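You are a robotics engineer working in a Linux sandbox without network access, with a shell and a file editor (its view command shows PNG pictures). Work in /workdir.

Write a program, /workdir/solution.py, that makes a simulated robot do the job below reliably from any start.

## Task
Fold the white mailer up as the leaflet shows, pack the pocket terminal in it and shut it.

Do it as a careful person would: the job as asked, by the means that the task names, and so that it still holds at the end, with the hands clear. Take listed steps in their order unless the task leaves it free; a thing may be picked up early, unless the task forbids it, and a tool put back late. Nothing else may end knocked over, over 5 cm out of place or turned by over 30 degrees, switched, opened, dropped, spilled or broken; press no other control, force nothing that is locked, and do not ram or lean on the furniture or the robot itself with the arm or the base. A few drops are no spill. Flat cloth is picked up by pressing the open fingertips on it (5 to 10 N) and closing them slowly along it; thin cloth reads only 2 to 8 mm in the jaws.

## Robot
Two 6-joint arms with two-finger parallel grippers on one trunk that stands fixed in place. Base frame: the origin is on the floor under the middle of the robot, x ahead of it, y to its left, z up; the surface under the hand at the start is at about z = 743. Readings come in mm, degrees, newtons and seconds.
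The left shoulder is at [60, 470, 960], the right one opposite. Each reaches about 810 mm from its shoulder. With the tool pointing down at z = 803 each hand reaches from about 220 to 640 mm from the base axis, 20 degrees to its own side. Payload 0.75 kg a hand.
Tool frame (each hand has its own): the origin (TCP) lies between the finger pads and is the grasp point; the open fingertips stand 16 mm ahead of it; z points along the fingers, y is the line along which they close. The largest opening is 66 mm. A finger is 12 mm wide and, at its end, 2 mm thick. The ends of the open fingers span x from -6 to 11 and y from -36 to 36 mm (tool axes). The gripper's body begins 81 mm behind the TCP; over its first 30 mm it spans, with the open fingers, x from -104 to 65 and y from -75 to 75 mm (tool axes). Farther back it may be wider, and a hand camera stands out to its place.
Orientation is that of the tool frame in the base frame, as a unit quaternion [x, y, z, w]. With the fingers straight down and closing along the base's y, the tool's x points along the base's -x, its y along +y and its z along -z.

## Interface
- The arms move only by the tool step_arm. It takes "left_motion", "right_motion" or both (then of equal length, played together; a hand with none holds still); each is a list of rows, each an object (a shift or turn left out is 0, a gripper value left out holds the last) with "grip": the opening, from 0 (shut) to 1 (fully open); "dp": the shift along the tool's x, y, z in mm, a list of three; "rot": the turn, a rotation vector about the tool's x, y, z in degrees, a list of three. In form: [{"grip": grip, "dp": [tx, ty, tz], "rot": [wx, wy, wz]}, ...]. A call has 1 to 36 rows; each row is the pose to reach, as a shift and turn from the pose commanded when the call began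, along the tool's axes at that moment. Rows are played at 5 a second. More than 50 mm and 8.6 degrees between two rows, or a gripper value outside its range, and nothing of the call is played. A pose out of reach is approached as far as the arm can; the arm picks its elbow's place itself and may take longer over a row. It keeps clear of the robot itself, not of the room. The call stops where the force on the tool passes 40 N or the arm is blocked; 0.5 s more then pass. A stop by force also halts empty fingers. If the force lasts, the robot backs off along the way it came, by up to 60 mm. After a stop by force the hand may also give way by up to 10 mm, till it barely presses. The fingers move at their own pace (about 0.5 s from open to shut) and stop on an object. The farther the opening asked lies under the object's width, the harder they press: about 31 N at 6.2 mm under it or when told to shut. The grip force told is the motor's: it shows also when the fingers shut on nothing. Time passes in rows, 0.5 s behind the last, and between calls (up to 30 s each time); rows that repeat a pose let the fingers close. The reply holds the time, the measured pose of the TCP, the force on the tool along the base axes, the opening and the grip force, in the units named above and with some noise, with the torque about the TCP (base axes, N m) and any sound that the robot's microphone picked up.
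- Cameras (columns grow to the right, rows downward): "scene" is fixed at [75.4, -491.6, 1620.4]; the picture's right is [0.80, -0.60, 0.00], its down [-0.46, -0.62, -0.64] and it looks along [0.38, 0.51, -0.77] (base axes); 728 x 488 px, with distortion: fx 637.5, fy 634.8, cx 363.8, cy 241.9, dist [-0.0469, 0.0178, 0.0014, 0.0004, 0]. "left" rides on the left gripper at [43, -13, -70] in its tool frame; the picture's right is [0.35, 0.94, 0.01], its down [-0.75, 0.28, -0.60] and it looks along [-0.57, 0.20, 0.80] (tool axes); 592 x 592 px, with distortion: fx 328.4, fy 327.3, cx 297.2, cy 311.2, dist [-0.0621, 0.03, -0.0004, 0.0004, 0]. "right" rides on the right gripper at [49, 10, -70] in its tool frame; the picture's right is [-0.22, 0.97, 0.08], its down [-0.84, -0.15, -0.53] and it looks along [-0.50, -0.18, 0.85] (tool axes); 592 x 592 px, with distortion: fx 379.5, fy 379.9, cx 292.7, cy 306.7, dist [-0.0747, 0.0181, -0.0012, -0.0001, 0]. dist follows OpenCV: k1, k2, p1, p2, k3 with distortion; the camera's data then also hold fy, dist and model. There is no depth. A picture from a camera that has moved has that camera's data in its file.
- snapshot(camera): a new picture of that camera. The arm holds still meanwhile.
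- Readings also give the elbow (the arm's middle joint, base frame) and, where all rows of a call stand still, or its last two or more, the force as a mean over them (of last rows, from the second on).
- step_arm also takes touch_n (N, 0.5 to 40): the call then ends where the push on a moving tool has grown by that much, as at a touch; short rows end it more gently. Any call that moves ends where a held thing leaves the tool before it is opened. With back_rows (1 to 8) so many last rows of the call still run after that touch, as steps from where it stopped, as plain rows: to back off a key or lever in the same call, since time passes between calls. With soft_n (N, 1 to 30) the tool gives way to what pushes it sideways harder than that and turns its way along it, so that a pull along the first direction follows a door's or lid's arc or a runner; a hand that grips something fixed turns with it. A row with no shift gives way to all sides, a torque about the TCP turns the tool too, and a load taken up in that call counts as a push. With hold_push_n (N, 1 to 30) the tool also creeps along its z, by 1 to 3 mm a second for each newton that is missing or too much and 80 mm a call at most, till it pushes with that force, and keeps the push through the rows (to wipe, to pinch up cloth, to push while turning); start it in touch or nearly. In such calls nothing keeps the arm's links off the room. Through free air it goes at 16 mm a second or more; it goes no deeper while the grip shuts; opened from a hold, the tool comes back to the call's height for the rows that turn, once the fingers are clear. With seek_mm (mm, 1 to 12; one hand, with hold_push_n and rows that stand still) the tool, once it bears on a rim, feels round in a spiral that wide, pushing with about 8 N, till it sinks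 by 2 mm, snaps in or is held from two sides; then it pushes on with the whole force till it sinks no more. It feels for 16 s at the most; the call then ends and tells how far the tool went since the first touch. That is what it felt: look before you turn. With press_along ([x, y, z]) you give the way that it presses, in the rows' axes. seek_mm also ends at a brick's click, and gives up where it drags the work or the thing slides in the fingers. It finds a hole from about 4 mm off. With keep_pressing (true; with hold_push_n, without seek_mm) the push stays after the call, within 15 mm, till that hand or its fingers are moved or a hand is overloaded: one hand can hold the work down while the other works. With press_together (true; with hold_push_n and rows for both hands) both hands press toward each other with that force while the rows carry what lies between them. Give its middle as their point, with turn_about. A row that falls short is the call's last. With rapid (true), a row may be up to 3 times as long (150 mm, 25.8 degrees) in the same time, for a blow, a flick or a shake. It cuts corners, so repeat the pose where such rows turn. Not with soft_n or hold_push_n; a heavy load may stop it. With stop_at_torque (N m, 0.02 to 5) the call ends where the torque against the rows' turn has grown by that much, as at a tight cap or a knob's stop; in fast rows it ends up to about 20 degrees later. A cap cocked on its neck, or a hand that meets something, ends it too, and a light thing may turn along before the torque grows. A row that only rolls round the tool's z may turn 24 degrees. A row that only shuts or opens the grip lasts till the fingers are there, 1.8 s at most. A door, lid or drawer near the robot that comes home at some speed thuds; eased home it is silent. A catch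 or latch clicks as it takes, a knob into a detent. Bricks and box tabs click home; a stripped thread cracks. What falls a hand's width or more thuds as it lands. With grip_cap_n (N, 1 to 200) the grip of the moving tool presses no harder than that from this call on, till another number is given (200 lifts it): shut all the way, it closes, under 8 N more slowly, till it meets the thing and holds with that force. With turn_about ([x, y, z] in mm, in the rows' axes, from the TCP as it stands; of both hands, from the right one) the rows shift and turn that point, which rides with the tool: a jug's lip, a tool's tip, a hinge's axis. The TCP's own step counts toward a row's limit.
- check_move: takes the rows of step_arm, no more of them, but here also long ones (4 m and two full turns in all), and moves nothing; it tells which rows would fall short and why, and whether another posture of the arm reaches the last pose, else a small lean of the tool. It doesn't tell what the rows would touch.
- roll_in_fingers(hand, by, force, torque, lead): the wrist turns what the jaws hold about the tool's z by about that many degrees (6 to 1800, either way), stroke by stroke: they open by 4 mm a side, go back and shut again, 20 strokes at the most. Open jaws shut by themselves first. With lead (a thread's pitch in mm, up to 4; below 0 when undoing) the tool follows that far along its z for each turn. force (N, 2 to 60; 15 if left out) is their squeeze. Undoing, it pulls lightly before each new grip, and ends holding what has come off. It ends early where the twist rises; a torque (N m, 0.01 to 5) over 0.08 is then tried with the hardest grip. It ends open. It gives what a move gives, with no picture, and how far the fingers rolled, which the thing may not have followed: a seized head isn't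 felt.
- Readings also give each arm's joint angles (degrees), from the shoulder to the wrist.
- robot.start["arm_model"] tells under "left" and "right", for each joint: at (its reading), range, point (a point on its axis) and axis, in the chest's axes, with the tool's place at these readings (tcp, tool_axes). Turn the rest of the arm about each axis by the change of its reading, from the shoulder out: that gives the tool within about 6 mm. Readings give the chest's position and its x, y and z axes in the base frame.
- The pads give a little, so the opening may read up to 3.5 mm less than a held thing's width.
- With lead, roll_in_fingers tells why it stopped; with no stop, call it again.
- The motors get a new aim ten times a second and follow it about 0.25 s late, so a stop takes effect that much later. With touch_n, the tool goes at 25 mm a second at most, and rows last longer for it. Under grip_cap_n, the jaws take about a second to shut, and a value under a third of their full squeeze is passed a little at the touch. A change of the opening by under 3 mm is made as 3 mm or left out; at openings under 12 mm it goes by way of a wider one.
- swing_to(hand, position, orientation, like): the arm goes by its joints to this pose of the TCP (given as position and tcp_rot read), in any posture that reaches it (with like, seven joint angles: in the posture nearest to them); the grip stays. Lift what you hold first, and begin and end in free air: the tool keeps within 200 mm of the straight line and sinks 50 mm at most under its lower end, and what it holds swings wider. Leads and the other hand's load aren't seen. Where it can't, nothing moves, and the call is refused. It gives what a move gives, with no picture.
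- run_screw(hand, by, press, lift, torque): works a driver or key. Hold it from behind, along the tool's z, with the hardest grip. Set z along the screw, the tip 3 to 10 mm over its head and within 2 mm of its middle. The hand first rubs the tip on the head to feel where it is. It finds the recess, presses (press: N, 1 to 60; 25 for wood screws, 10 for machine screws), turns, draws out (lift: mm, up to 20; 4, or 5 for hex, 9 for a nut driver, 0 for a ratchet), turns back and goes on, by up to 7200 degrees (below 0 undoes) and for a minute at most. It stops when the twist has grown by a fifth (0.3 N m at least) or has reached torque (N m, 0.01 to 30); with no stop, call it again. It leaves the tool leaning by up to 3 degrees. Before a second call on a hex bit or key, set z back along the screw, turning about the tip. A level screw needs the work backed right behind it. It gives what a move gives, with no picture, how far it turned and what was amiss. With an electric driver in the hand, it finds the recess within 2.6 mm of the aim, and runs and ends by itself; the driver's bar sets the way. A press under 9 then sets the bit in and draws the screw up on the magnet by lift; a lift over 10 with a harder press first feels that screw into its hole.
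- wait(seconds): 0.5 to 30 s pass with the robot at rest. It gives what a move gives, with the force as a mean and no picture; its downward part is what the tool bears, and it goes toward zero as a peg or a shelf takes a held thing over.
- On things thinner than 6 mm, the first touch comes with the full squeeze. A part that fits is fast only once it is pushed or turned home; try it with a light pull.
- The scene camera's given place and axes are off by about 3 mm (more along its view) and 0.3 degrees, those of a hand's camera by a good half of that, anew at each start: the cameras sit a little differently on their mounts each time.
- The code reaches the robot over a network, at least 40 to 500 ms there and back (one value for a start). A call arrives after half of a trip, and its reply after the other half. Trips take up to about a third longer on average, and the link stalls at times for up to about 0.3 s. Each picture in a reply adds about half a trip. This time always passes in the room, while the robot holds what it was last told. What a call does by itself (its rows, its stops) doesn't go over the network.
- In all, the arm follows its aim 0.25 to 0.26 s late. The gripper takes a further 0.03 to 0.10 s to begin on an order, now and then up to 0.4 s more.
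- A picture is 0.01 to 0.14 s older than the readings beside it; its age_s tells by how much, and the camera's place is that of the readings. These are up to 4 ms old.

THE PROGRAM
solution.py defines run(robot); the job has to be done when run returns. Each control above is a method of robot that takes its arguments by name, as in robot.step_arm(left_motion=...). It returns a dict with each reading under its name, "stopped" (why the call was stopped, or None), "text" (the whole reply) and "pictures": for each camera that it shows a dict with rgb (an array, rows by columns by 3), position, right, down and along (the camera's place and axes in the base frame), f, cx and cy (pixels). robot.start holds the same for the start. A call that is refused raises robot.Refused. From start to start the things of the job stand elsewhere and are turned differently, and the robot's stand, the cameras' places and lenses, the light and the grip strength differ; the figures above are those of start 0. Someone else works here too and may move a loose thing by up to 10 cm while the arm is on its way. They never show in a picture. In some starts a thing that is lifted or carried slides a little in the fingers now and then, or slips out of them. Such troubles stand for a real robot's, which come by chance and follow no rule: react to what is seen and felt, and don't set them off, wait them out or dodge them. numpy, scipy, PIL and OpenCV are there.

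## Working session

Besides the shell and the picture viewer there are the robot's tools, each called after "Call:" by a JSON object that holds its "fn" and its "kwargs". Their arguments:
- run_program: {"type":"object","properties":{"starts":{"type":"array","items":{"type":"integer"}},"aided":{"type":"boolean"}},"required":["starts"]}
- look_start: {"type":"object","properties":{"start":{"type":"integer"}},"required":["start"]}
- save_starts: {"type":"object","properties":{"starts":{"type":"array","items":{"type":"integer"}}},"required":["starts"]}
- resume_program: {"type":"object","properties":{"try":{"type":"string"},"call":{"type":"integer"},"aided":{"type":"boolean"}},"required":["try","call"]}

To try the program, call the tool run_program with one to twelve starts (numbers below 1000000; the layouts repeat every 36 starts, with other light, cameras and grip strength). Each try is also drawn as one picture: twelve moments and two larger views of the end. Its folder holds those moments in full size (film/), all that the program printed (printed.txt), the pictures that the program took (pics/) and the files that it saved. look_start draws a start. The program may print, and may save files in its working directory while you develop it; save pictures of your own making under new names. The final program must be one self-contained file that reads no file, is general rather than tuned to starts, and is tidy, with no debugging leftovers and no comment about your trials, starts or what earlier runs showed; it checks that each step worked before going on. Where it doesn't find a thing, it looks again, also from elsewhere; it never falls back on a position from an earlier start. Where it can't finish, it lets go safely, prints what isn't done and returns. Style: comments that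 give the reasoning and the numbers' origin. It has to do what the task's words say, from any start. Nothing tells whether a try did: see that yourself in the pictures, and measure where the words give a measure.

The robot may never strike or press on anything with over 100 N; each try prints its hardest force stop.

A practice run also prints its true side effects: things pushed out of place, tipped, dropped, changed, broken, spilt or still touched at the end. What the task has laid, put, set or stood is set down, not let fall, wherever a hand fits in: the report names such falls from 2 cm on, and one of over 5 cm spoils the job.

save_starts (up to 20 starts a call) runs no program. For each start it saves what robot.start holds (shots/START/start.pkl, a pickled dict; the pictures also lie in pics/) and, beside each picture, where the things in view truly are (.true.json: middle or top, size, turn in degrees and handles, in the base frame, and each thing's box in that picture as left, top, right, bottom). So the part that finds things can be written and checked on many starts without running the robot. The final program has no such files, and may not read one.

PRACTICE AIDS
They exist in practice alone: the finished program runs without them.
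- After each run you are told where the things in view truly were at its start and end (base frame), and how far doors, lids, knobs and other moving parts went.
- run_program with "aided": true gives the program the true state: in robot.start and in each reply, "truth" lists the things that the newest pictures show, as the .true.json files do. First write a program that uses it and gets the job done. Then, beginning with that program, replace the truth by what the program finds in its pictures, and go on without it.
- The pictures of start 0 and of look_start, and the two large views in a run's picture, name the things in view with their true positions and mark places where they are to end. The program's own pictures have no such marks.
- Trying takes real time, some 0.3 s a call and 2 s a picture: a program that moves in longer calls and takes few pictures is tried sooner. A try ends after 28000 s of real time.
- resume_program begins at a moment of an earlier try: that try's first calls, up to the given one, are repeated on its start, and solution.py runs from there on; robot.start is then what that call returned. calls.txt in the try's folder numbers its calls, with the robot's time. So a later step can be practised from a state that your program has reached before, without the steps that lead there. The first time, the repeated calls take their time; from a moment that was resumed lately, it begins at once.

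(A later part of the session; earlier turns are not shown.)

```bash
cd /workdir; cat src/a_base.py src/b_mailer.py
```

```text
"""Fold the white mailer as its leaflet shows, pack the pocket terminal and shut the lid.

Units are mm, degrees and newtons. Most places are given in the mailer's frame: the origin is on
the table under the middle of its floor, x runs to the right along it, y towards the lid, z up.
"""
import re
from collections import namedtuple
from contextlib import suppress
from functools import cached_property, partial
from itertools import chain, product
from operator import itemgetter

import cv2
import numpy as np
from scipy.ndimage import map_coordinates
from scipy.optimize import least_squares
from scipy.spatial import KDTree
from scipy.spatial.transform import Rotation

LEFT, RIGHT = -1, 1  # a hand, and the sign of the mailer's x on that hand's side
FRONT, BACK = -1, 1  # a long wall, and the sign of the mailer's y there
SIDES = (LEFT, RIGHT)


class Setback(Exception):
    """A step went wrong in a way that a new look and a new attempt may mend."""


class Refusal(Setback):
    """The robot has refused a call, and nothing has moved."""


# ---------------------------------------------------------------------------------- geometry

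def vec(*values):
    return np.array(values, float)


def unit(v):
    return np.asarray(v, float) / np.linalg.norm(v)


def cos(angle):
    return np.cos(np.radians(angle))


def sin(angle):
    return np.sin(np.radians(angle))


def atan2(y, x):
    return np.degrees(np.arctan2(y, x))


def acos(x):
    return np.degrees(np.arccos(np.clip(x, -1, 1)))


def wrap(angle):
    return (angle + 180) % 360 - 180


def rot(x=0., y=0., z=0.):
    """The rotation matrix of a rotation vector."""
    return cv2.Rodrigues(np.radians(vec(x, y, z)))[0]


def rotvec(matrix):
    return np.degrees(Rotation.from_matrix(matrix[:3, :3]).as_rotvec())


def pose(turn=np.eye(3), place=(0, 0, 0)):
    frame = np.eye(4)
    frame[:3, :3], frame[:3, 3] = turn, place
    return frame


def shift(*place):
    return pose(place=place)


def planar(x, y, yaw, z=0.):
    return pose(rot(z=yaw), (x, y, z))


def place_of(frame):
    """The x, y and yaw of a level pose; planar() is its inverse."""
    return vec(frame[0, 3], frame[1, 3], atan2(frame[1, 0], frame[0, 0]))


def nudge(six):
    """The pose of a rotation vector and a shift; difference() is its inverse."""
    return pose(rot(*six[:3]), six[3:])


def difference(a, b):
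    step = inverse(a) @ b
    return np.r_[rotvec(step), step[:3, 3]]


def inverse(frame):
    return pose(frame[:3, :3].T, -frame[:3, :3].T @ frame[:3, 3])


def apply(frame, points):
    return np.asarray(points, float) @ frame[:3, :3].T + frame[:3, 3]


def lean(angle, towards=0.):
    """The direction from fingertips to wrist of a hand that leans towards an azimuth."""
    return vec(sin(angle) * cos(towards), sin(angle) * sin(towards), cos(angle))


# -------------------------------------------------------------------------------------- arms

# A place for a hand: the pose of the point midway between its fingertips (base frame), the
# opening in mm, the force that it is to exert, and the least number of rows to get there.
Aim = namedtuple('Aim', 'pose opening force rows')

OPEN = 66.
TIP = shift(3, 0, 16)  # from the TCP to the middle of the fingertips
# The outermost points of an open hand, in the tool frame: fingertips, knuckles, the fingers'
# rail, the camera, the mount opposite to it, and the wrist.
HULL = np.array([point for box in (((3,), (-35, 35), (16,)),
                                   ((-28, 28), (-64, 0, 64), (-46,)),
                                   ((-21, 21), (-79, 0, 79), (-71, -98)),
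                                   ((65,), (-20, 20), (-68, -95)),
                                   ((-112, -75), (-23, 23), (-95, -140)),
                                   ((-32, 32), (-36, 36), (-180, -225)))
                 for point in product(*box)], float)
SHOULDERS = np.array([(60., -470 * side, 960) for side in SIDES])
PLATFORM_FRONT, PLATFORM_TOP = 175., 833.  # the robot's own slab, which overhangs the table


def moved(aim, x=0., y=0., z=0., **changes):
    """The same aim without force, shifted along the base axes."""
    return aim._replace(**{'pose': shift(x, y, z) @ aim.pose, 'force': np.zeros(3), 'rows': 1,
                           **changes})


class Arm:
    """One arm's kinematics, the errors of its readings, and the give of its joints."""

    # Link lengths, as they follow from arm_model.
    ELBOW, FOREARM, HAND = vec(59.55, 0, 300), 300., 199.75
    LOWEST, HIGHEST = vec(-175, -104, 14, -175, -105, -175), vec(175, 70, 178, 175, 126, 175)
    PARKED = vec(0, -12, 108)  # waist, shoulder and elbow that hold the hand high at its own side
    # A joint comes to rest short of its order by DEADBAND degrees, sags by SAG degrees for each
    # N m of the arm's own weight, and gives SOFTNESS degrees for each N m from outside.
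    DEADBAND = vec(.3, .68, .5, .2, .2, .35)
    SAG = vec(0, .14, .14, .1, .1, 0)
    SOFTNESS = vec(.55, .19, .25, .8, .5, 1.3)
    # Likely sizes of what the readings miss: the six joints' zeros, their bending for each N m,
    # and the turn and shift of the camera on its mount.
    ERROR_SIZE = vec(1, 1, 1, 3, 3, 3, .001, .1, .1, .3, .3, .001, .2, .2, .2, 1.5, 1.5, 1.5)

    def __init__(self, side, start):
        self.name = 'left' if side == LEFT else 'right'
        self.shoulder = SHOULDERS[SIDES.index(side)]
        self.signs = vec(side, 1, 1, side, 1, side)  # the left arm's readings are mirrored
        self.error = np.zeros(18)
        self.read(start)
        self.forget_orders()

    def read(self, reply):
        def reading(key):
            return np.array(reply[f'{self.name}_{key}'], float)
        tool = pose(Rotation.from_quat(reading('tcp_rot')).as_matrix(), reading('position'))
        self.q = self.solve(tool, np.delete(reading('joint angles'), 2) * self.signs)
        self.force = reading('contact_force')
        self.width, self.squeeze = float(reading('width')), float(reading('grasp_force'))

    def forget_orders(self, opening=OPEN):
        """At the start and after a stop, the robot takes the measured pose as the ordered one."""
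        self.order, self.planned = self.tool(self.q), self.q
        self.sense = np.zeros(6)  # which way each joint last moved
        self.aim = Aim(self.tip(), opening, np.zeros(3), 1)

    def chain(self, q):
        """The TCP's pose, and a point and the direction of each joint's axis."""
        waist = rot(z=q[0])
        fore = waist @ rot(y=q[1] + q[2])
        rolled = fore @ rot(z=q[3])
        hand = rolled @ rot(y=q[4]) @ rot(z=q[5])
        elbow = self.shoulder + waist @ rot(y=q[1]) @ self.ELBOW
        wrist = elbow + fore[:, 2] * self.FOREARM
        return (pose(hand, wrist + hand[:, 2] * self.HAND),
                np.array([self.shoulder, self.shoulder, elbow, wrist, wrist, wrist]),
                np.array([waist[:, 2], waist[:, 1], waist[:, 1], fore[:, 2], rolled[:, 1],
                          hand[:, 2]]))

    def tool(self, q):
        return self.chain(q)[0]

    def solve(self, tool, near=None):
        """The joint angles for a TCP pose; of the wrist's two postures, the one nearer `near`."""
        x, y, z = tool[:3, 3] - tool[:3, 2] * self.HAND - self.shoulder
        span, upper = np.linalg.norm([x, y, z]), np.linalg.norm(self.ELBOW)
        crank = atan2(self.ELBOW[0], self.ELBOW[2])
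        waist = atan2(y, x)
        lift = (atan2(np.hypot(x, y), z) - crank
                - acos((upper ** 2 + span ** 2 - self.FOREARM ** 2) / (2 * upper * span)))
        elbow = 180 + crank - acos((upper ** 2 + self.FOREARM ** 2 - span ** 2)
                                   / (2 * upper * self.FOREARM))
        m = (rot(z=waist) @ rot(y=lift + elbow)).T @ tool[:3, :3]
        q = vec(waist, lift, elbow, atan2(m[1, 2], m[0, 2]), acos(m[2, 2]),
                atan2(m[2, 1], -m[2, 0]))
        if near is None:
            return q
        return near + min(wrap(q - near), wrap(self.flipped(q) - near), key=np.linalg.norm)

    @staticmethod
    def flipped(q):
        return wrap(q * [1, 1, 1, 1, -1, 1] + [0, 0, 0, 180, 0, 180])

    def weight(self, q):
        """The torques (N m) of the upper arm, the forearm and the hand, about 0.8 kg each."""
        tool, points, axes = self.chain(q)
        torque = np.zeros(6)
        for joints, mass, middle in ((2, .8, points[1] * .3 + points[2] * .7),
                                     (3, .75, points[2] * .4 + points[3] * .6),
                                     (6, .8, apply(tool, (0, 0, -130)))):
            arm = middle - points[:joints]
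            torque[:joints] -= (axes[:joints, 0] * arm[:, 1] - axes[:joints, 1] * arm[:, 0]) * mass
        return torque * 9.81e-3

    def true_tool(self, q, error=None):
        error = self.error if error is None else error
        return self.tool(q + error[:6] + error[6:12] * self.weight(q))

    def tip(self):
        return self.true_tool(self.q) @ TIP

    def joints(self, tip, near=None):
        """What the joints have to read for the fingertips to be truly at this pose."""
        q = self.solve(tip @ inverse(TIP), near)
        return q - self.error[:6] - self.error[6:12] * self.weight(q)

    def allows(self, q, margin=1.):
        """Whether the joints are within their ranges and the hand is clear of the platform."""
        x, _, z = self.hull(q).T
        return bool(np.all(q > self.LOWEST + margin) and np.all(q < self.HIGHEST - margin)
                    and np.maximum(x - PLATFORM_FRONT, z - PLATFORM_TOP).min() > 2 * margin)

    def hull(self, q):
        return apply(self.tool(q + self.error[:6]), HULL)

    def levers(self, q):
        """For each joint, the torque (N m) that a newton at the fingertips makes, by base axis."""
        tool, points, axes = self.chain(q)
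        return np.cross(axes, (tool @ TIP)[:3, 3] - points) / 1000

    def digging(self, q, way):
        """The ratio of down to sideways force if stuck fingertips are pushed this way on the table."""
        levers = self.levers(q)
        stuck = np.linalg.solve(levers.T @ np.diag(self.SOFTNESS) @ levers, way)
        return -stuck[2] / np.linalg.norm(stuck[:2])

    def order_for(self, aim, q):
        """The pose to order so that the soft joints end at q and exert the aim's force."""
        self.sense = np.clip(self.sense + (q - self.planned) / .12, -1, 1)
        self.planned = q
        return self.tool(q + self.DEADBAND * self.sense - self.SAG * self.weight(q)
                         + self.SOFTNESS * (self.levers(q) @ aim.force))

    def route(self, last, q, aims):
        """Straight pieces from one aim through others, in rows of at most 40 mm and 8 degrees."""
        rows = []
        for aim in aims:
            step = difference(last.pose, aim.pose)
            count = int(np.ceil(max(aim.rows, np.linalg.norm(step[:3]) / 8,
                                    np.linalg.norm(step[3:]) / 40)))
            for share in np.arange(1, count + 1) / count:
                row = Aim(last.pose @ nudge(step * share), aim.opening,
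                          last.force + (aim.force - last.force) * share, 1)
                q = self.joints(row.pose, q)
                rows.append((row, q))
            last = aim
        return rows

    def posture(self, aims, margin=3.):
        """The joint angles at the first aim from which all the others are in reach, or None."""
        upright = self.joints(aims[0].pose)
        for q in (upright, self.joints(aims[0].pose, self.flipped(upright))):
            if all(self.allows(row, margin) for _, row in self.route(aims[0], q, aims)):
                return q
        return None

    def at_ease(self, aims, bend):
        """Whether the aims are well in reach, with the wrist so far bent; a straight one may spin."""
        q = self.posture(aims, margin=6)
        return q is not None and all(abs(row[4]) > bend for _, row in self.route(aims[0], q, aims))


class Stand:
    """What carries the scene camera: an arm without joints."""

    ERROR_SIZE = vec(.3, .3, .3, 3, 3, 5)
    name, q = 'scene', None

    def __init__(self):
        self.error = np.zeros(6)

    @staticmethod
    def true_tool(*_):
        return np.eye(4)

    tool = true_tool


class Rig:
    """The robot's controls, in terms of aims."""

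    def __init__(self, robot):
        self.robot = robot
        self.arms = {side: Arm(side, robot.start) for side in SIDES}
        self.stand = Stand()
        self.clicks = 0
        self.last_moved = None

    def call(self, control, **arguments):
        try:
            reply = getattr(self.robot, control)(**arguments)
        except self.robot.Refused as refusal:
            raise Refusal(f'{control} was refused: {refusal}')
        self.clicks += reply['text'].count('click')
        if 'left_position' in reply:
            for arm in self.arms.values():
                arm.read(reply)
        return reply

    def turn_joints(self, arm, q):
        aim = Aim(arm.true_tool(q) @ TIP, arm.aim.opening, np.zeros(3), 1)
        order = arm.order_for(aim, q)
        reply = self.call('swing_to', hand=arm.name, position=order[:3, 3].tolist(),
                          orientation=Rotation.from_matrix(order[:3, :3]).as_quat().tolist(),
                          like=np.insert(q * arm.signs, 2, 0).tolist())
        arm.order, arm.aim = order, aim
        self.heed_stop(arm, reply)

    def park(self, arm):
        if abs(arm.planned[:3] - arm.PARKED).max() > 1:
            self.turn_joints(arm, np.r_[arm.PARKED, arm.planned[3:]])

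    def move(self, arm, aims):
        """Play a hand's aims one after the other."""
        route = arm.route(arm.aim, arm.planned, aims)
        if not all(arm.allows(q) for _, q in route):
            raise Setback(f'a place is out of the {arm.name} arm\'s reach')
        rows = [(arm.order_for(aim, q), aim) for aim, q in route]
        while rows:
            rows = self.short_rows(arm.order, rows)
            reply = self.play(arm, rows[:36])
            # Card that springs off a pad of open jaws is reported as lost; that is no reason to stop.
            lost = re.search(r'row (\d+).*left the tool', reply['stopped'] or '')
            played = int(lost[1]) if lost else 36
            if lost and rows[played - 1][1].opening:
                self.renew_orders(arm)
                rows = rows[min(played, len(rows) - 1):]
            else:
                self.heed_stop(arm, reply)
                rows = rows[played:]

    @staticmethod
    def short_rows(last, rows):
        """Split the rows that pass the robot's limit of 50 mm and 8.6 degrees."""
        short = []
        for order, aim in rows:
            step = difference(last, order)
            count = 1 + int(max(np.linalg.norm(step[:3]) / 8.5, np.linalg.norm(step[3:]) / 49))
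            short += [(last @ nudge(step * (k + 1) / count), aim) for k in range(count)]
            last = order
        return short

    def play(self, arm, rows):
        steps = [(difference(arm.order, order), aim) for order, aim in rows]
        reply = self.call('step_arm', **{arm.name + '_motion': [
            {'rot': step[:3].tolist(), 'dp': step[3:].tolist(), 'grip': float(aim.opening / OPEN)}
            for step, aim in steps]})
        arm.order, arm.aim = rows[-1]
        return reply

    def renew_orders(self, stopped):
        """A stop makes both arms' measured poses the ordered ones; the other has to keep its hold."""
        for arm in self.arms.values():
            order, arm.order = arm.order, arm.tool(arm.q)
            if arm is not stopped:
                self.play(arm, self.short_rows(arm.order, [(order, arm.aim)] * 2))

    def heed_stop(self, arm, reply):
        self.last_moved = arm
        if reply['stopped']:
            self.renew_orders(arm)
        if reply['stopped'] or 'out of reach' in reply['text']:
            arm.forget_orders(arm.aim.opening)
            raise Setback(reply['stopped'] or 'a place was out of reach')

    def picture(self, arm):
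        """A new view from a hand's camera, or from the one on the stand."""
        return View(self.call('snapshot', camera=arm.name)['pictures'][arm.name], arm)


# -------------------------------------------------------------------------------- the mailer

CARD = 1.6  # the board's thickness
EDGE_SPACING = 5.  # between the points at which edges are sought in pictures

# A panel of the blank: its parent, and its convex outline, of which the first edge is the crease.
Panel = namedtuple('Panel', 'parent outline')


def cut_blank():
    """The blank's panels, parents first; the sizes are measured on pictures of it."""
    def across(*half):
        return np.array([(-half[0][0], half[0][1]), *half, *[(-x, y) for x, y in half[:0:-1]]])

    panels = {'floor': Panel(None, across((95.8, -56), (95.8, 56))),
              ('wall', FRONT): Panel('floor', across((93.4, -56), (93.4, -107.5))),
              ('wall', BACK): Panel('floor', across((93.4, 56), (93.4, 108.1))),
              'lid': Panel(('wall', BACK), across((87.6, 108.1), (87.6, 217.7))),
              'flap': Panel('lid', across((83.5, 217.7), (83.5, 243), (81.8, 251.4), (77, 258.5),
                                          (70, 263.3), (61.5, 265)))}
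    ear = [(93.4, 106.5), (93.4, 58), (142, 58), (145.4, 62), (145.4, 91), (122, 104.5)]
    for side in SIDES:
        for name, parent, outline in (
                ('outer', 'floor', [(95.8, 57), (95.8, -57), (147.8, -57), (147.8, 57)]),
                ('top', ('outer', side), [(147.8, 54), (147.8, -54), (152.6, -54), (152.6, 54)]),
                ('inner', ('top', side), [(152.6, 54), (152.6, -54), (203.5, -51), (203.5, 51)]),
                ('wing', 'lid', [(87.6, 213.4), (87.6, 110.5), (100, 113.5), (112, 124),
                                 (123, 139), (132, 156), (132, 197.3)])):
            panels[name, side] = Panel(parent, np.array(outline) * [side, 1])
        for end in (FRONT, BACK):
            panels['ear', side, end] = Panel(('wall', end), np.array(ear) * [side, end])
    return panels


PANELS = cut_blank()
NAMES = list(PANELS)


def borders(outline):
    """For each edge (a, b, c) such that a x + b y + c is the distance outside of it."""
    along = np.roll(outline, -1, 0) - outline
    normal = along[:, ::-1] * [1, -1] / np.linalg.norm(along, axis=1)[:, None]
    normal *= np.sign(normal[0] @ (outline[0] - outline.mean(0)))
    return np.c_[normal, -(normal * outline).sum(1)]


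BORDERS = [borders(panel.outline) for panel in PANELS.values()]


def outside(index, points):
    """How far points of the flat blank lie outside of one panel; below 0 is inside."""
    return (points[..., :2] @ BORDERS[index][:, :2].T + BORDERS[index][:, 2]).max(-1)


def off_blank(points):
    return np.min([outside(index, points) for index in range(len(NAMES))], axis=0)


def grid(xs, ys, z=0.):
    x, y = np.meshgrid(xs, ys)
    return np.stack([x, y, np.full(x.shape, float(z))], -1)


def sample_edges():
    """Points on all cut edges and creases: place, outward normal, panel, and if it is a crease."""
    rows = []
    for index, panel in enumerate(PANELS.values()):
        children = [k for k, other in enumerate(PANELS.values()) if other.parent == NAMES[index]]
        for edge, (a, b) in enumerate(zip(panel.outline, np.roll(panel.outline, -1, 0))):
            count = max(1, round(np.linalg.norm(b - a) / EDGE_SPACING))
            for point in a + np.outer((np.arange(count) + .5) / count, b - a):
                thumb_notch = abs(point[0]) < 11 and point[1] < -100
                tab = abs(point[0]) > 203 and abs(abs(point[1]) - 30) < 11
                if not (thumb_notch or tab or any(outside(k, point) < .1 for k in children)):
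                    rows.append([*point, CARD / 2, *BORDERS[index][edge, :2], 0, index, edge == 0])
    rows = np.array(rows)
    return rows[:, :3], rows[:, 3:6], rows[:, 6].astype(int), rows[:, 7] > 0


def sample_faces(spacing=14):
    """Points spread over the panels, and the panel of each."""
    points = grid(np.arange(-196, 197, spacing), np.arange(-100, 262, spacing), CARD).reshape(-1, 3)
    depth = np.array([outside(index, points) for index in range(len(NAMES))])
    inside = depth.min(0) < -2
    return points[inside], depth.argmin(0)[inside]


EDGE, EDGE_NORMAL, EDGE_PANEL, EDGE_IS_CREASE = sample_edges()
FACE, FACE_PANEL = sample_faces()
RIM = off_blank(EDGE + 5 * EDGE_NORMAL) > 3  # the flat blank's edges that have table beside them


class Mailer:
    """Where the mailer lies, and how far each crease is folded."""

    def __init__(self, place, table):
        self.place = vec(*place)  # x, y and yaw in the base frame
        self.table = table
        self.fold = dict.fromkeys(NAMES[1:], 0.)
        # The range that each crease can be in; those that nothing has touched yet are left out.
        self.play = {name: (-45, 115) for name in self.fold if name == 'lid' or name[0] == 'ear'}

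    def lock(self, side):
        """Note that a side's tabs have clicked; they hold its panels and the long walls square."""
        for name in (('outer', side), ('top', side), ('inner', side), ('ear', side, FRONT),
                     ('ear', side, BACK), ('wall', FRONT), ('wall', BACK)):
            self.fold[name], self.play[name] = 90., (90, 90)

    @property
    def frame(self):
        return planar(*self.place, self.table)

    def panel_frames(self, fold=None):
        """For each panel, the map from the flat blank to its folded place in the mailer's frame."""
        fold, frames = {**self.fold, **(fold or {})}, {'floor': np.eye(4)}
        for index, name in enumerate(NAMES[1:], 1):
            a, b, _ = BORDERS[index][0]
            turn, pivot = rot(-b * fold[name], a * fold[name]), vec(*PANELS[name].outline[0], CARD / 2)
            frames[name] = frames[PANELS[name].parent] @ pose(turn, pivot - turn @ pivot)
        return np.array(list(frames.values()))


def folded(frames, points, panels):
    return np.einsum('nij,nj->ni', frames[panels, :3, :3], points) + frames[panels, :3, 3]


def placed(places, points, z=0.):
    """The mailer's points in the base frame, for each of many places (x, y, yaw) at once."""
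    x, y, yaw = np.atleast_2d(places).T[..., None]
    return np.stack(np.broadcast_arrays(x + cos(yaw) * points[..., 0] - sin(yaw) * points[..., 1],
                                        y + sin(yaw) * points[..., 0] + cos(yaw) * points[..., 1],
                                        z + points[..., 2]), -1)


def unhidden(frames, points, eye):
    """Which points no panel hides from the eye; all is in the mailer's frame."""
    seen = np.ones(len(points), bool)
    for index, frame in enumerate(frames):
        back = inverse(frame)
        near, far = apply(back, eye) - [0, 0, CARD / 2], apply(back, points) - [0, 0, CARD / 2]
        behind = far[:, 2] * np.sign(near[2]) < -1
        crossing = near + (far[behind] - near) * (near[2] / (near[2] - far[behind, 2]))[:, None]
        seen[behind] &= outside(index, crossing) > 0
    return seen
```

```bash
cd /workdir; cat src/c_vision.py src/d_room.py
```

```text
# ------------------------------------------------------------------------------------ vision

class View:
    """One picture with its camera, and its pixels sorted into card, table and dark things."""

    def __init__(self, picture, arm):
        self.lens, self.arm, self.q = picture, arm, arm.q
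        axes = np.array([picture['right'], picture['down'], picture['along']], float).T
        self.mount = inverse(arm.tool(arm.q)) @ pose(Rotation.from_matrix(axes).as_matrix(),
                                                     picture['position'])
        # White things are always in view, and they are the reddest: they set exposure and cast.
        rgb = cv2.GaussianBlur(np.asarray(picture['rgb'], np.float32), (0, 0), .8)
        red = rgb[..., 0]
        self.rgb = rgb / np.median(rgb[red >= np.percentile(red, 90)], axis=0)
        self.red = self.rgb[..., 0]
        # The table is green to blue, the robot nearly black.
        self.table = self.rgb[..., 1:].max(-1) * .85 - self.red > .07
        self.card = (self.red > .45) & ~self.table
        dark = (~self.card & ~self.table).astype(np.uint8)
        self.dark = cv2.dilate(cv2.erode(dark, disc(3)), disc(7)) > 0
        self.evidence = self.card.astype(np.float32) - self.table

    @cached_property
    def edges(self):
        """For each of eight directions, how near each pixel is to an edge that runs so (0 to 1)."""
        smooth = cv2.GaussianBlur(self.red, (0, 0), .6) * 125  # slopes in thousandths of white
        across, down = cv2.Sobel(smooth, -1, 1, 0), cv2.Sobel(smooth, -1, 0, 1)
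        running, reach = atan2(across, -down), 3.5 if self.q is None else 6
        nearness = np.zeros((8, *smooth.shape), np.float32)
        for slope, worth in ((22, .75), (50, 1)):  # faint edges may be the card's ribs
            found = cv2.Canny(np.int16(across), np.int16(down), slope * .6, slope, L2gradient=True)
            for k, layer in enumerate(nearness):
                others = (found == 0) | (abs(wrap(2 * running - 45 * k)) > 45)
                distance = cv2.distanceTransform(np.uint8(others), cv2.DIST_L2, 3)
                np.maximum(layer, worth * (1 - distance / reach), out=layer)
        return np.moveaxis(nearness, 0, -1)

    def camera(self, error=None):
        """The camera's true pose, given the errors of its arm's readings."""
        error = self.arm.error if error is None else error
        return self.arm.true_tool(self.q, error) @ self.mount @ nudge(error[-6:])

    def pixels(self, points, camera=None):
        """Columns and rows of points; those beside or behind the lens get a pixel far outside."""
        local = apply(inverse(self.camera() if camera is None else camera), points)
        depth = np.maximum(local[..., 2], 1)
        x, y = local[..., 0] / depth, local[..., 1] / depth
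        k1, k2, p1, p2, k3 = self.lens['dist']
        r = x * x + y * y
        radial = 1 + r * (k1 + r * (k2 + r * k3))
        column = self.lens['f'] * (x * radial + 2 * p1 * x * y + p2 * (r + 2 * x * x))
        row = self.lens['fy'] * (y * radial + p1 * (r + 2 * y * y) + 2 * p2 * x * y)
        pixels = np.stack([column + self.lens['cx'], row + self.lens['cy']], -1)
        return np.where(((r < 2.5) & (depth > 1))[..., None], pixels, -999.)

    def from_above(self, image, points):
        """An image of this view, resampled on a grid of points; it is 0 where it has none."""
        return cv2.remap(image.astype(np.float32), self.pixels(points).astype(np.float32), None,
                         cv2.INTER_LINEAR)

    def bare(self, points):
        """Which points of a grid show the table's very tint; other blue things are 0.05 off it."""
        table = self.from_above(cv2.erode(self.table.astype(np.uint8), disc(1)), points) > .99
        if not table.any():
            return table
        rgb = self.from_above(self.rgb, points)
        tint = rgb / (rgb.sum(-1, keepdims=True) + 1e-6)
        return table & (np.linalg.norm(tint - np.median(tint[table], axis=0), axis=-1) < .03)


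def disc(radius):
    return cv2.getStructuringElement(cv2.MORPH_ELLIPSE, (2 * radius + 1, 2 * radius + 1))


def lookup(image, pixels, beyond=0, *layer):
    column, row = np.rint(pixels[..., 0]).astype(int), np.rint(pixels[..., 1]).astype(int)
    inside = (column >= 0) & (row >= 0) & (column < image.shape[1]) & (row < image.shape[0])
    return np.where(inside, image[(row * inside, column * inside, *layer)], beyond)


def best_match(points, scores, yaws):
    """The best of the maps scores(yaw), which lie centred on a grid: score and x, y, yaw."""
    best = (-np.inf, 0, 0, 0)
    for yaw in yaws:
        scored = scores(yaw)
        _, score, _, (column, row) = cv2.minMaxLoc(scored)
        border = (len(points) - len(scored)) // 2
        best = max(best, (score, *points[row + border, column + border, :2], yaw))
    return best[0], vec(*best[1:])


def slide(image, template):
    return cv2.matchTemplate(image, template.astype(np.float32), cv2.TM_CCORR)


def spot_blank(view, table, yaws=range(-180, 180, 5)):
    """The share of the flat blank that fits in one view, and roughly where that is."""
    around = grid(np.arange(-300, 301, 6), np.arange(-300, 301, 6))
    points = grid(np.arange(-150, 1000, 6), np.arange(-700, 850, 6), table)
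    image = view.from_above(view.evidence, points)

    def scores(yaw):  # card inside the outline, and table in a band around it
        distance = off_blank(around @ rot(z=yaw))
        inside, band = distance < 0, (distance > 0) & (distance < 25)
        return slide(image, (inside / inside.sum() - band / band.sum()) / 2)
    return best_match(points, scores, yaws)


# A camera's pose in the flat blank's frame, with the matrix that turns an error of that pose into
# standard deviations; `rest` numbers the place where the blank lay.
Sighting = namedtuple('Sighting', 'view camera whitener rest')


def sight_blank(view, camera, rest):
    """Fit a camera's pose to the flat blank's rim, beginning at a guess; None if it won't fit."""
    rim, outward = EDGE[RIM] + [0, 0, CARD / 2], EDGE_NORMAL[RIM]
    for reach in (40, 24, 12, 6, 3, 3):  # pixels searched to either side of the expected edge
        pixels = view.pixels(rim, camera)
        along = view.pixels(rim + np.cross(outward, (0, 0, 1)), camera) - pixels
        normal = along[:, ::-1] * [1, -1] / (np.linalg.norm(along, axis=1)[:, None] + 1e-9)
        offsets = np.arange(-reach - 1, reach + 1.1, .5)
        line = pixels[:, None] + normal[:, None] * offsets[:, None]
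        red = map_coordinates(view.red, [line[..., 1], line[..., 0]], order=1, cval=np.nan)
        fall = np.nan_to_num(red[:, :-2] - red[:, 2:])
        fall *= lookup(view.table, line[:, 1:-1] + 5 * normal[:, None])
        peak = np.clip(fall.argmax(1), 1, fall.shape[1] - 2)
        before, at, after = (fall[np.arange(len(peak)), peak + k] for k in (-1, 0, 1))
        between = np.clip((before - after) / (before - 2 * at + after - 1e-9) / 2, -1, 1)
        edge = pixels + normal * (offsets[peak + 1] + between / 2)[:, None]
        found = (at > .06) & ~lookup(view.dark, edge, True)
        if found.sum() < 50:
            return None

        def misses(six):
            miss = view.pixels(rim[found], camera @ nudge(six)) - edge[found]
            return np.r_[(miss * normal[found]).sum(1), six * .002 * reach]
        fit = least_squares(misses, np.zeros(6), loss='cauchy', f_scale=reach / 6)
        camera = camera @ nudge(fit.x)
    if (abs(fit.fun) < 1).sum() < .6 * (~lookup(view.dark, pixels, True)).sum():
        return None
    # Half a pixel for the edges, plus the play of the joints that no calibration takes out.
    spread = np.linalg.inv(fit.jac.T @ fit.jac) * .5 ** 2 + np.diag([.1 ** 2] * 3 + [.4 ** 2] * 3)
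    return Sighting(view, camera, np.linalg.inv(np.linalg.cholesky(spread)), rest)


def calibrate(arms, sightings, table):
    """Fit the arms' errors to all sightings; gives the blank's last place and the table's height.

    The readings are off by several degrees, which is 10 to 20 mm at the fingertips. The blank is
    a large flat target of known shape, so a few views in different postures bring that to 1 mm.
    """
    places = {s.rest: place_of(s.view.camera() @ inverse(s.camera)) for s in sightings}
    guess = [arm.error for arm in arms] + list(places.values()) + [[table]]
    cuts = np.cumsum([len(part) for part in guess])

    def misses(values):
        parts = dict(zip(arms + list(places), np.split(values, cuts)))
        return np.concatenate(
            [parts[arm] / arm.ERROR_SIZE for arm in arms]
            + [s.whitener @ difference(planar(*parts[s.rest], values[-1]) @ s.camera,
                                       s.view.camera(parts[s.view.arm])) for s in sightings])

    fit = least_squares(misses, np.concatenate(guess), x_scale='jac', ftol=1e-3)
    if abs(fit.fun).max() > 12:
        raise Setback('the views of the blank disagree')
    for arm, error in zip(arms, np.split(fit.x, cuts)):
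        arm.error = error
    return fit.x[-4:-1], fit.x[-1]


def crowding(pixels, lengths, reach=8.):
    """How many edges run through each of these pixels; each stands for a piece of that length."""
    pairs = KDTree(pixels).query_pairs(reach, output_type='ndarray')
    this, other = np.r_[pairs, pairs[:, ::-1]].T
    overlap = 1 - np.linalg.norm(pixels[this] - pixels[other], axis=1) / reach
    return np.maximum((lengths + np.bincount(this, overlap * lengths[other], len(pixels))) / reach, 1)


def agreement(mailer, views, places, fold):
    """How well the mailer so folded fits the views, at each place: in all, and for its length.

    An edge in plain sight gains where the picture has one like it, and loses where it has none;
    edges that fall together count as one. A face loses under the table, or where table shows.
    """
    frames, places = mailer.panel_frames(fold), np.atleast_2d(places)
    middle = planar(*places.mean(0), mailer.table)
    edge, face = folded(frames, EDGE, EDGE_PANEL), folded(frames, FACE, FACE_PANEL)
    onward = folded(frames, EDGE + np.cross(EDGE_NORMAL, (0, 0, EDGE_SPACING)), EDGE_PANEL)
    shows = ~EDGE_IS_CREASE | (abs(vec(0, *fold.values()))[EDGE_PANEL] > 25)
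    matched, length, bare = 0, 1, 3 * (face[:, 2] < -3).sum()
    for view in views:
        camera = view.camera()
        local = inverse(middle) @ camera
        seen = shows & unhidden(frames, edge, local[:3, 3])
        here = view.pixels(edge[seen], local)
        across, down = (view.pixels(onward[seen], local) - here).T
        direction, piece = np.rint(atan2(down, across) / 22.5).astype(int) % 8, np.hypot(across, down)
        edges, faces = (view.pixels(placed(places, points, mailer.table), camera)
                        for points in (edge[seen], face[::2]))
        weight = (np.minimum(piece / EDGE_SPACING, 1) / crowding(here, piece)
                  * ~lookup(view.dark, edges, True))
        matched = matched + (weight * lookup(view.edges, edges, 0, direction)).sum(1)
        length, bare = length + weight.sum(1), bare + lookup(view.table, faces).sum(1)
    return matched - .35 * length - bare, matched / length


def track(mailer, views, expected):
    """Fit the mailer's place and folds to the views, and tell whether they fit well.

    `expected` holds the angles that some creases have if the last moves did what they should.
    """
    def slid(place, fold, *rounds):
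        for step, count in rounds:  # a turn of 0.4 degrees moves the outer panels by 1 mm
            steps = np.array(list(product(range(-count, count + 1), repeat=3))) * step * (1, 1, .4)
            parts = np.array_split(place + steps, 1 + len(steps) // 400)
            scores = np.concatenate([agreement(mailer, views, part, fold)[0] for part in parts])
            place = place + steps[scores.argmax()]
        return place

    def bent(place, fold, name, angles):  # a crease keeps its angle unless the views speak against it
        def merit(trial):
            return agreement(mailer, views, place, trial)[0][0] - .4 * abs(trial[name] - fold[name]) ** .5
        return max(({**fold, name: angle} for angle in
                    np.unique(np.clip((fold[name], *angles), *mailer.play[name]))), key=merit)

    def first_fit(share, rounds):
        fold = {name: angle + share * (expected.get(name, angle) - angle)
                for name, angle in mailer.fold.items()}
        place = slid(mailer.place, fold, *rounds, (2, 2))
        for name in expected:
            fold = bent(place, fold, name, np.arange(*mailer.play[name], 4))
        return agreement(mailer, views, place, fold)[0][0], place, fold

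    mailer.play = {**dict.fromkeys(expected, (0, 115)), **mailer.play}
    loose = [name for name in mailer.fold if np.ptp(mailer.play.get(name, 0))]
    # Close by first, then as far as someone else may have moved it.
    for rounds, least in (([(4, 4)], .66), ([(9, 13), (4, 2)], .55)):
        _, place, fold = max((first_fit(share, rounds) for share in (1, .5, 0)[:1 + 2 * bool(expected)]),
                             key=itemgetter(0))
        for changes in (np.arange(-48, 33, 5), (-3, -2, -1, 1, 2, 3)):
            for name in loose:
                fold = bent(place, fold, name, fold[name] + vec(*changes))
            place = slid(place, fold, (1.2, 2), (.4, 2))
        if agreement(mailer, views, place, fold)[1][0] > least:
            mailer.place, mailer.fold = place, fold
            return True
    return False


TERMINAL = vec(140, 58, 27)  # length, width, height


def off_terminal(place, points):
    """How far points lie outside of the footprint of a terminal at this place."""
    return (abs(apply(inverse(planar(*place)), points)[..., :2]) - TERMINAL[:2] / 2).max(-1)


def terminal_face(points):
    """The terminal's face as brightness: white with a dark screen and five rows of three keys."""
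    def block(x, y, half_x, half_y):
        return np.clip(.5 - np.maximum(abs(x) - half_x, abs(y) - half_y) / 2, 0, 1)
    x, y = points[..., 0], points[..., 1]
    row, column = np.clip(np.rint((x + 34.7) / 12.15), -2, 2), np.clip(np.rint(y / 15.5), -1, 1)
    return (.4 + .6 * block(x, y, *TERMINAL[:2] / 2) - .85 * block(x - 27, y, 27, 23.5)
            - .7 * block(x + 34.7 - 12.15 * row, y - 15.5 * column, 4.3, 6.5))


def spot_terminal(view, table):
    """How well the terminal's face correlates with a view (1 at best), and its x, y and yaw."""
    def search(xs, ys, yaws, rise=0.):
        span = np.arange(-78, 78.1, xs[1] - xs[0])
        points, around = grid(xs, ys, table + TERMINAL[2] + rise), grid(span, span)
        shown = np.float32(view.from_above(np.ones_like(view.red), points) > .99)
        image = view.from_above(view.rgb.min(-1) - .4, points) * shown

        def scores(yaw):  # only the part of the face that is in the picture counts
            local = around @ rot(z=yaw)
            inside = (abs(local[..., :2]) < TERMINAL[:2] / 2).all(-1)
            weights = inside - .8 * (abs(local - (27, 0, 0)) < (25, 21, 1)).all(-1)  # the screen glares
            face, weights = terminal_face(local), weights / weights.sum()
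            share = np.maximum(slide(shown, weights), .01)

            def mean(picture, pattern=1.):
                return slide(picture, pattern * weights) / share
            seen, drawn = mean(image), mean(shown, face)
            # The floor under the picture's variance keeps plain surfaces from matching.
            spread = (mean(image ** 2) - seen ** 2 + .08 ** 2) * (mean(shown, face ** 2) - drawn ** 2)
            return (share > .65) * (mean(image, face) - seen * drawn) / np.sqrt(abs(spread) + 1e-6)
        return best_match(points, scores, yaws)

    _, (x, y, yaw) = search(np.arange(100, 850, 3.), np.arange(-650, 700, 3.), range(-180, 180, 6))
    span = np.arange(-86., 87)  # from close by, a few mm in the camera's height spoil the match
    return max((search(x + span, y + span, yaw + np.arange(-4, 5), rise) for rise in range(-9, 10, 3)),
               key=itemgetter(0))


# ------------------------------------------------------------------------- room on the table

# Both hands reach all sides of the mailer only near the robot's middle line. The left hand does
# the work behind the back wall, so the mailer lies a little to the left and turns its back that way.
WORK_Y, WORK_YAW = 55., -88.


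def reaches(places):
    """The level distances of places from the two shoulders."""
    return np.linalg.norm(places[:, None, :2] - SHOULDERS[:, :2], axis=-1)


class Room:
    """A map of how far each place on the table is from anything that has to stay untouched."""

    CELL = 4.
    CELLS = grid(np.arange(100, 900, CELL), np.arange(-700, 700, CELL))

    def __init__(self, views, mailer, terminal):
        free = np.any([view.bare(self.CELLS + [0, 0, mailer.table]) for view in views], axis=0)
        free |= off_blank(apply(inverse(mailer.frame), self.CELLS)) < 8
        free |= off_terminal(terminal, self.CELLS) < 25  # with the table that it hides
        free = cv2.medianBlur(free.astype(np.uint8), 3)
        self.distance = self.CELL * (cv2.distanceTransform(free, cv2.DIST_L2, 5)
                                     - cv2.distanceTransform(1 - free, cv2.DIST_L2, 5))

    def clearance(self, points):
        return lookup(self.distance, (points - self.CELLS[0, 0]) / self.CELL, -99.)

    def work_place(self):
        """The place on the work line that is far enough from the platform and the table's edge."""
        ears = grid((-155, 155), (-76,)).reshape(-1, 3)  # a finger presses on the table there
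        places = np.array([(x, WORK_Y, WORK_YAW) for x in range(362, 388, 5)])
        return places[np.minimum(self.clearance(placed(places, ears)).min(1), 10).argmax()]

    def parking_places(self, terminal, mailer, work):
        """Places where the terminal is out of the way, the best first; none if it already is."""
        places = np.array([terminal, *product(range(260, 641, 15), range(-480, 601, 15),
                                              range(0, 180, 30))])
        jaws = placed(places, grid((-20, 20), (-45, 45)).reshape(-1, 3))
        body = placed(places, grid(np.linspace(-70, 70, 7), (-29, 0, 29)).reshape(-1, 3))
        x, y, _ = np.moveaxis(apply(inverse(planar(*work)), body), -1, 0)
        # Leaning hands sweep low to 340 mm beside the floor's middle, but not right of the lid.
        off_work = np.maximum(abs(x) - 340, np.minimum(x - 190, y - 100))
        off_mailer = off_blank(apply(inverse(mailer.frame), body))
        margin = np.hstack([self.clearance(jaws), self.clearance(body), off_work,
                            off_mailer - 10]).min(1)
        if margin[0] > 0:
            return []
        merit = (np.minimum(margin, 25) - .03 * np.linalg.norm(places[:, :2] - terminal[:2], axis=1)
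                 - .1 * np.maximum(reaches(places).min(1), 500))
        if margin.max() <= 0:
            raise Setback('there is no room for the terminal')
        return [places[k] for k in np.argsort(-merit) if margin[k] > 0]


# One fingertip pushes the flat blank at `point` of its rim, where `inward` is the rim's normal;
# `path` holds the places that the blank passes, in the frame of the place where it began.
Push = namedtuple('Push', 'point inward path')


def list_pushes(step=12., steps=12):
    """Pushes on the straight parts of the rim, square to it and 20 degrees to either side.

    Friction is spread evenly under the blank. So the middle of its area moves along the force, and
    it turns by the force's moment over the squared radius of gyration.
    """
    middle = FACE.mean(0) * [1, 1, 0]
    gyration = FACE[:, :2].var(0).sum()
    contacts = ((145.4, -76, 180), (203.5, 0, 180), (145.4, 76, 180), (132, 177, 180),
                (110, 205.3, -110), (182, 52.3, -93), (182, -52.3, 93), (55, -107.5, 90))
    pushes = []
    for (x, y, normal), side, slant in product(contacts, SIDES, (-20, 0, 20)):
        point, inward = vec(x * side, y, 0), vec(cos(normal) * side, sin(normal), 0)
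        force = rot(z=slant) @ inward
        spin = np.cross(point - middle, force) / gyration
        scale = step / np.linalg.norm(force + np.cross(spin, point - middle))
        motion = shift(*middle + force * scale) @ pose(rot(*np.degrees(spin * scale))) @ shift(*-middle)
        pushes.append(Push(point, inward, np.array(
            [place_of(np.linalg.matrix_power(motion, k)) for k in range(steps + 1)])))
    return pushes


PUSHES = list_pushes()
FOOTPRINT = EDGE[RIM][::4]


def off_line(places):
    """How far (mm) places of the flat blank are from those at which the folding can begin."""
    x, y, yaw = np.moveaxis(places, -1, 0)
    return np.linalg.norm(np.maximum([260 - x, abs(y - WORK_Y) - 10,
                                      2.5 * (abs(wrap(yaw - WORK_YAW)) - 2)], 0), axis=0)


def plan_push(room, place, terminal, failed):
    """The first of up to four pushes that bring the blank to its line: side, push and places."""
    def leeway(points):
        return np.minimum(room.clearance(points), off_terminal(terminal, points)).min(-1)

    def blank_leeway(places):  # its front may overhang the table's edge, but not its floor
        rim, middle = placed(places, FOOTPRINT), placed(places, np.zeros((1, 3)))
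        return np.minimum.reduce([room.clearance(np.maximum(rim, middle - (0, 999, 0))).min(1),
                                  room.clearance(middle[:, 0]) - 65,
                                  off_terminal(terminal, rim).min(1)])

    least = min(blank_leeway(place)[0] - 1, 12)
    places, firsts, best = place[None], [None], (off_line(place), None)
    for count in range(4):
        options = []
        for push in PUSHES:
            if count == 0 and any(push is other for other in failed):
                continue
            paths = placed(places, push.path)
            paths[..., 2] += places[:, 2:]
            flat = paths.reshape(-1, 3)
            # Under the fingertip as it lands, the wrist, and the two ends of the fingers' rail.
            hand = placed(flat, push.point + np.outer((-10, 10, -60, 105), push.inward))
            reach = reaches(hand[:, 1]).reshape(len(places), -1, 2)
            sides = reach[:, 3].argmin(-1)
            fine = ((blank_leeway(flat) >= least) & (leeway(hand[:, :1]) > 15)
                    & (hand[:, 2:, 0].min(1) > PLATFORM_FRONT + 30)).reshape(len(places), -1)
            fine = np.logical_and.accumulate(fine & (reach[range(len(places)), :, sides] < 580), 1)
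            misses = off_line(paths)
            options += [(misses[k, n], paths[k, n],
                         firsts[k] or (SIDES[sides[k]], push, paths[k, 1:n + 1]))
                        for k, n in zip(*np.nonzero(fine)) if n]
        # Keep the best one of each kind of outcome, so that detours stay in the race.
        kinds = {}
        for option in sorted(options, key=lambda option: option[0]):
            kinds.setdefault(tuple(np.rint(option[1] / (20, 20, 8))), option)
        if not kinds:
            break
        misses, places, firsts = zip(*list(kinds.values())[:120])
        places = np.array(places)
        if misses[0] + 5 * count < best[0]:
            best = misses[0] + 5 * count, firsts[0]
    if best[1] is None:
        raise Setback('no push brings the blank nearer to the middle')
    return best[1]
```

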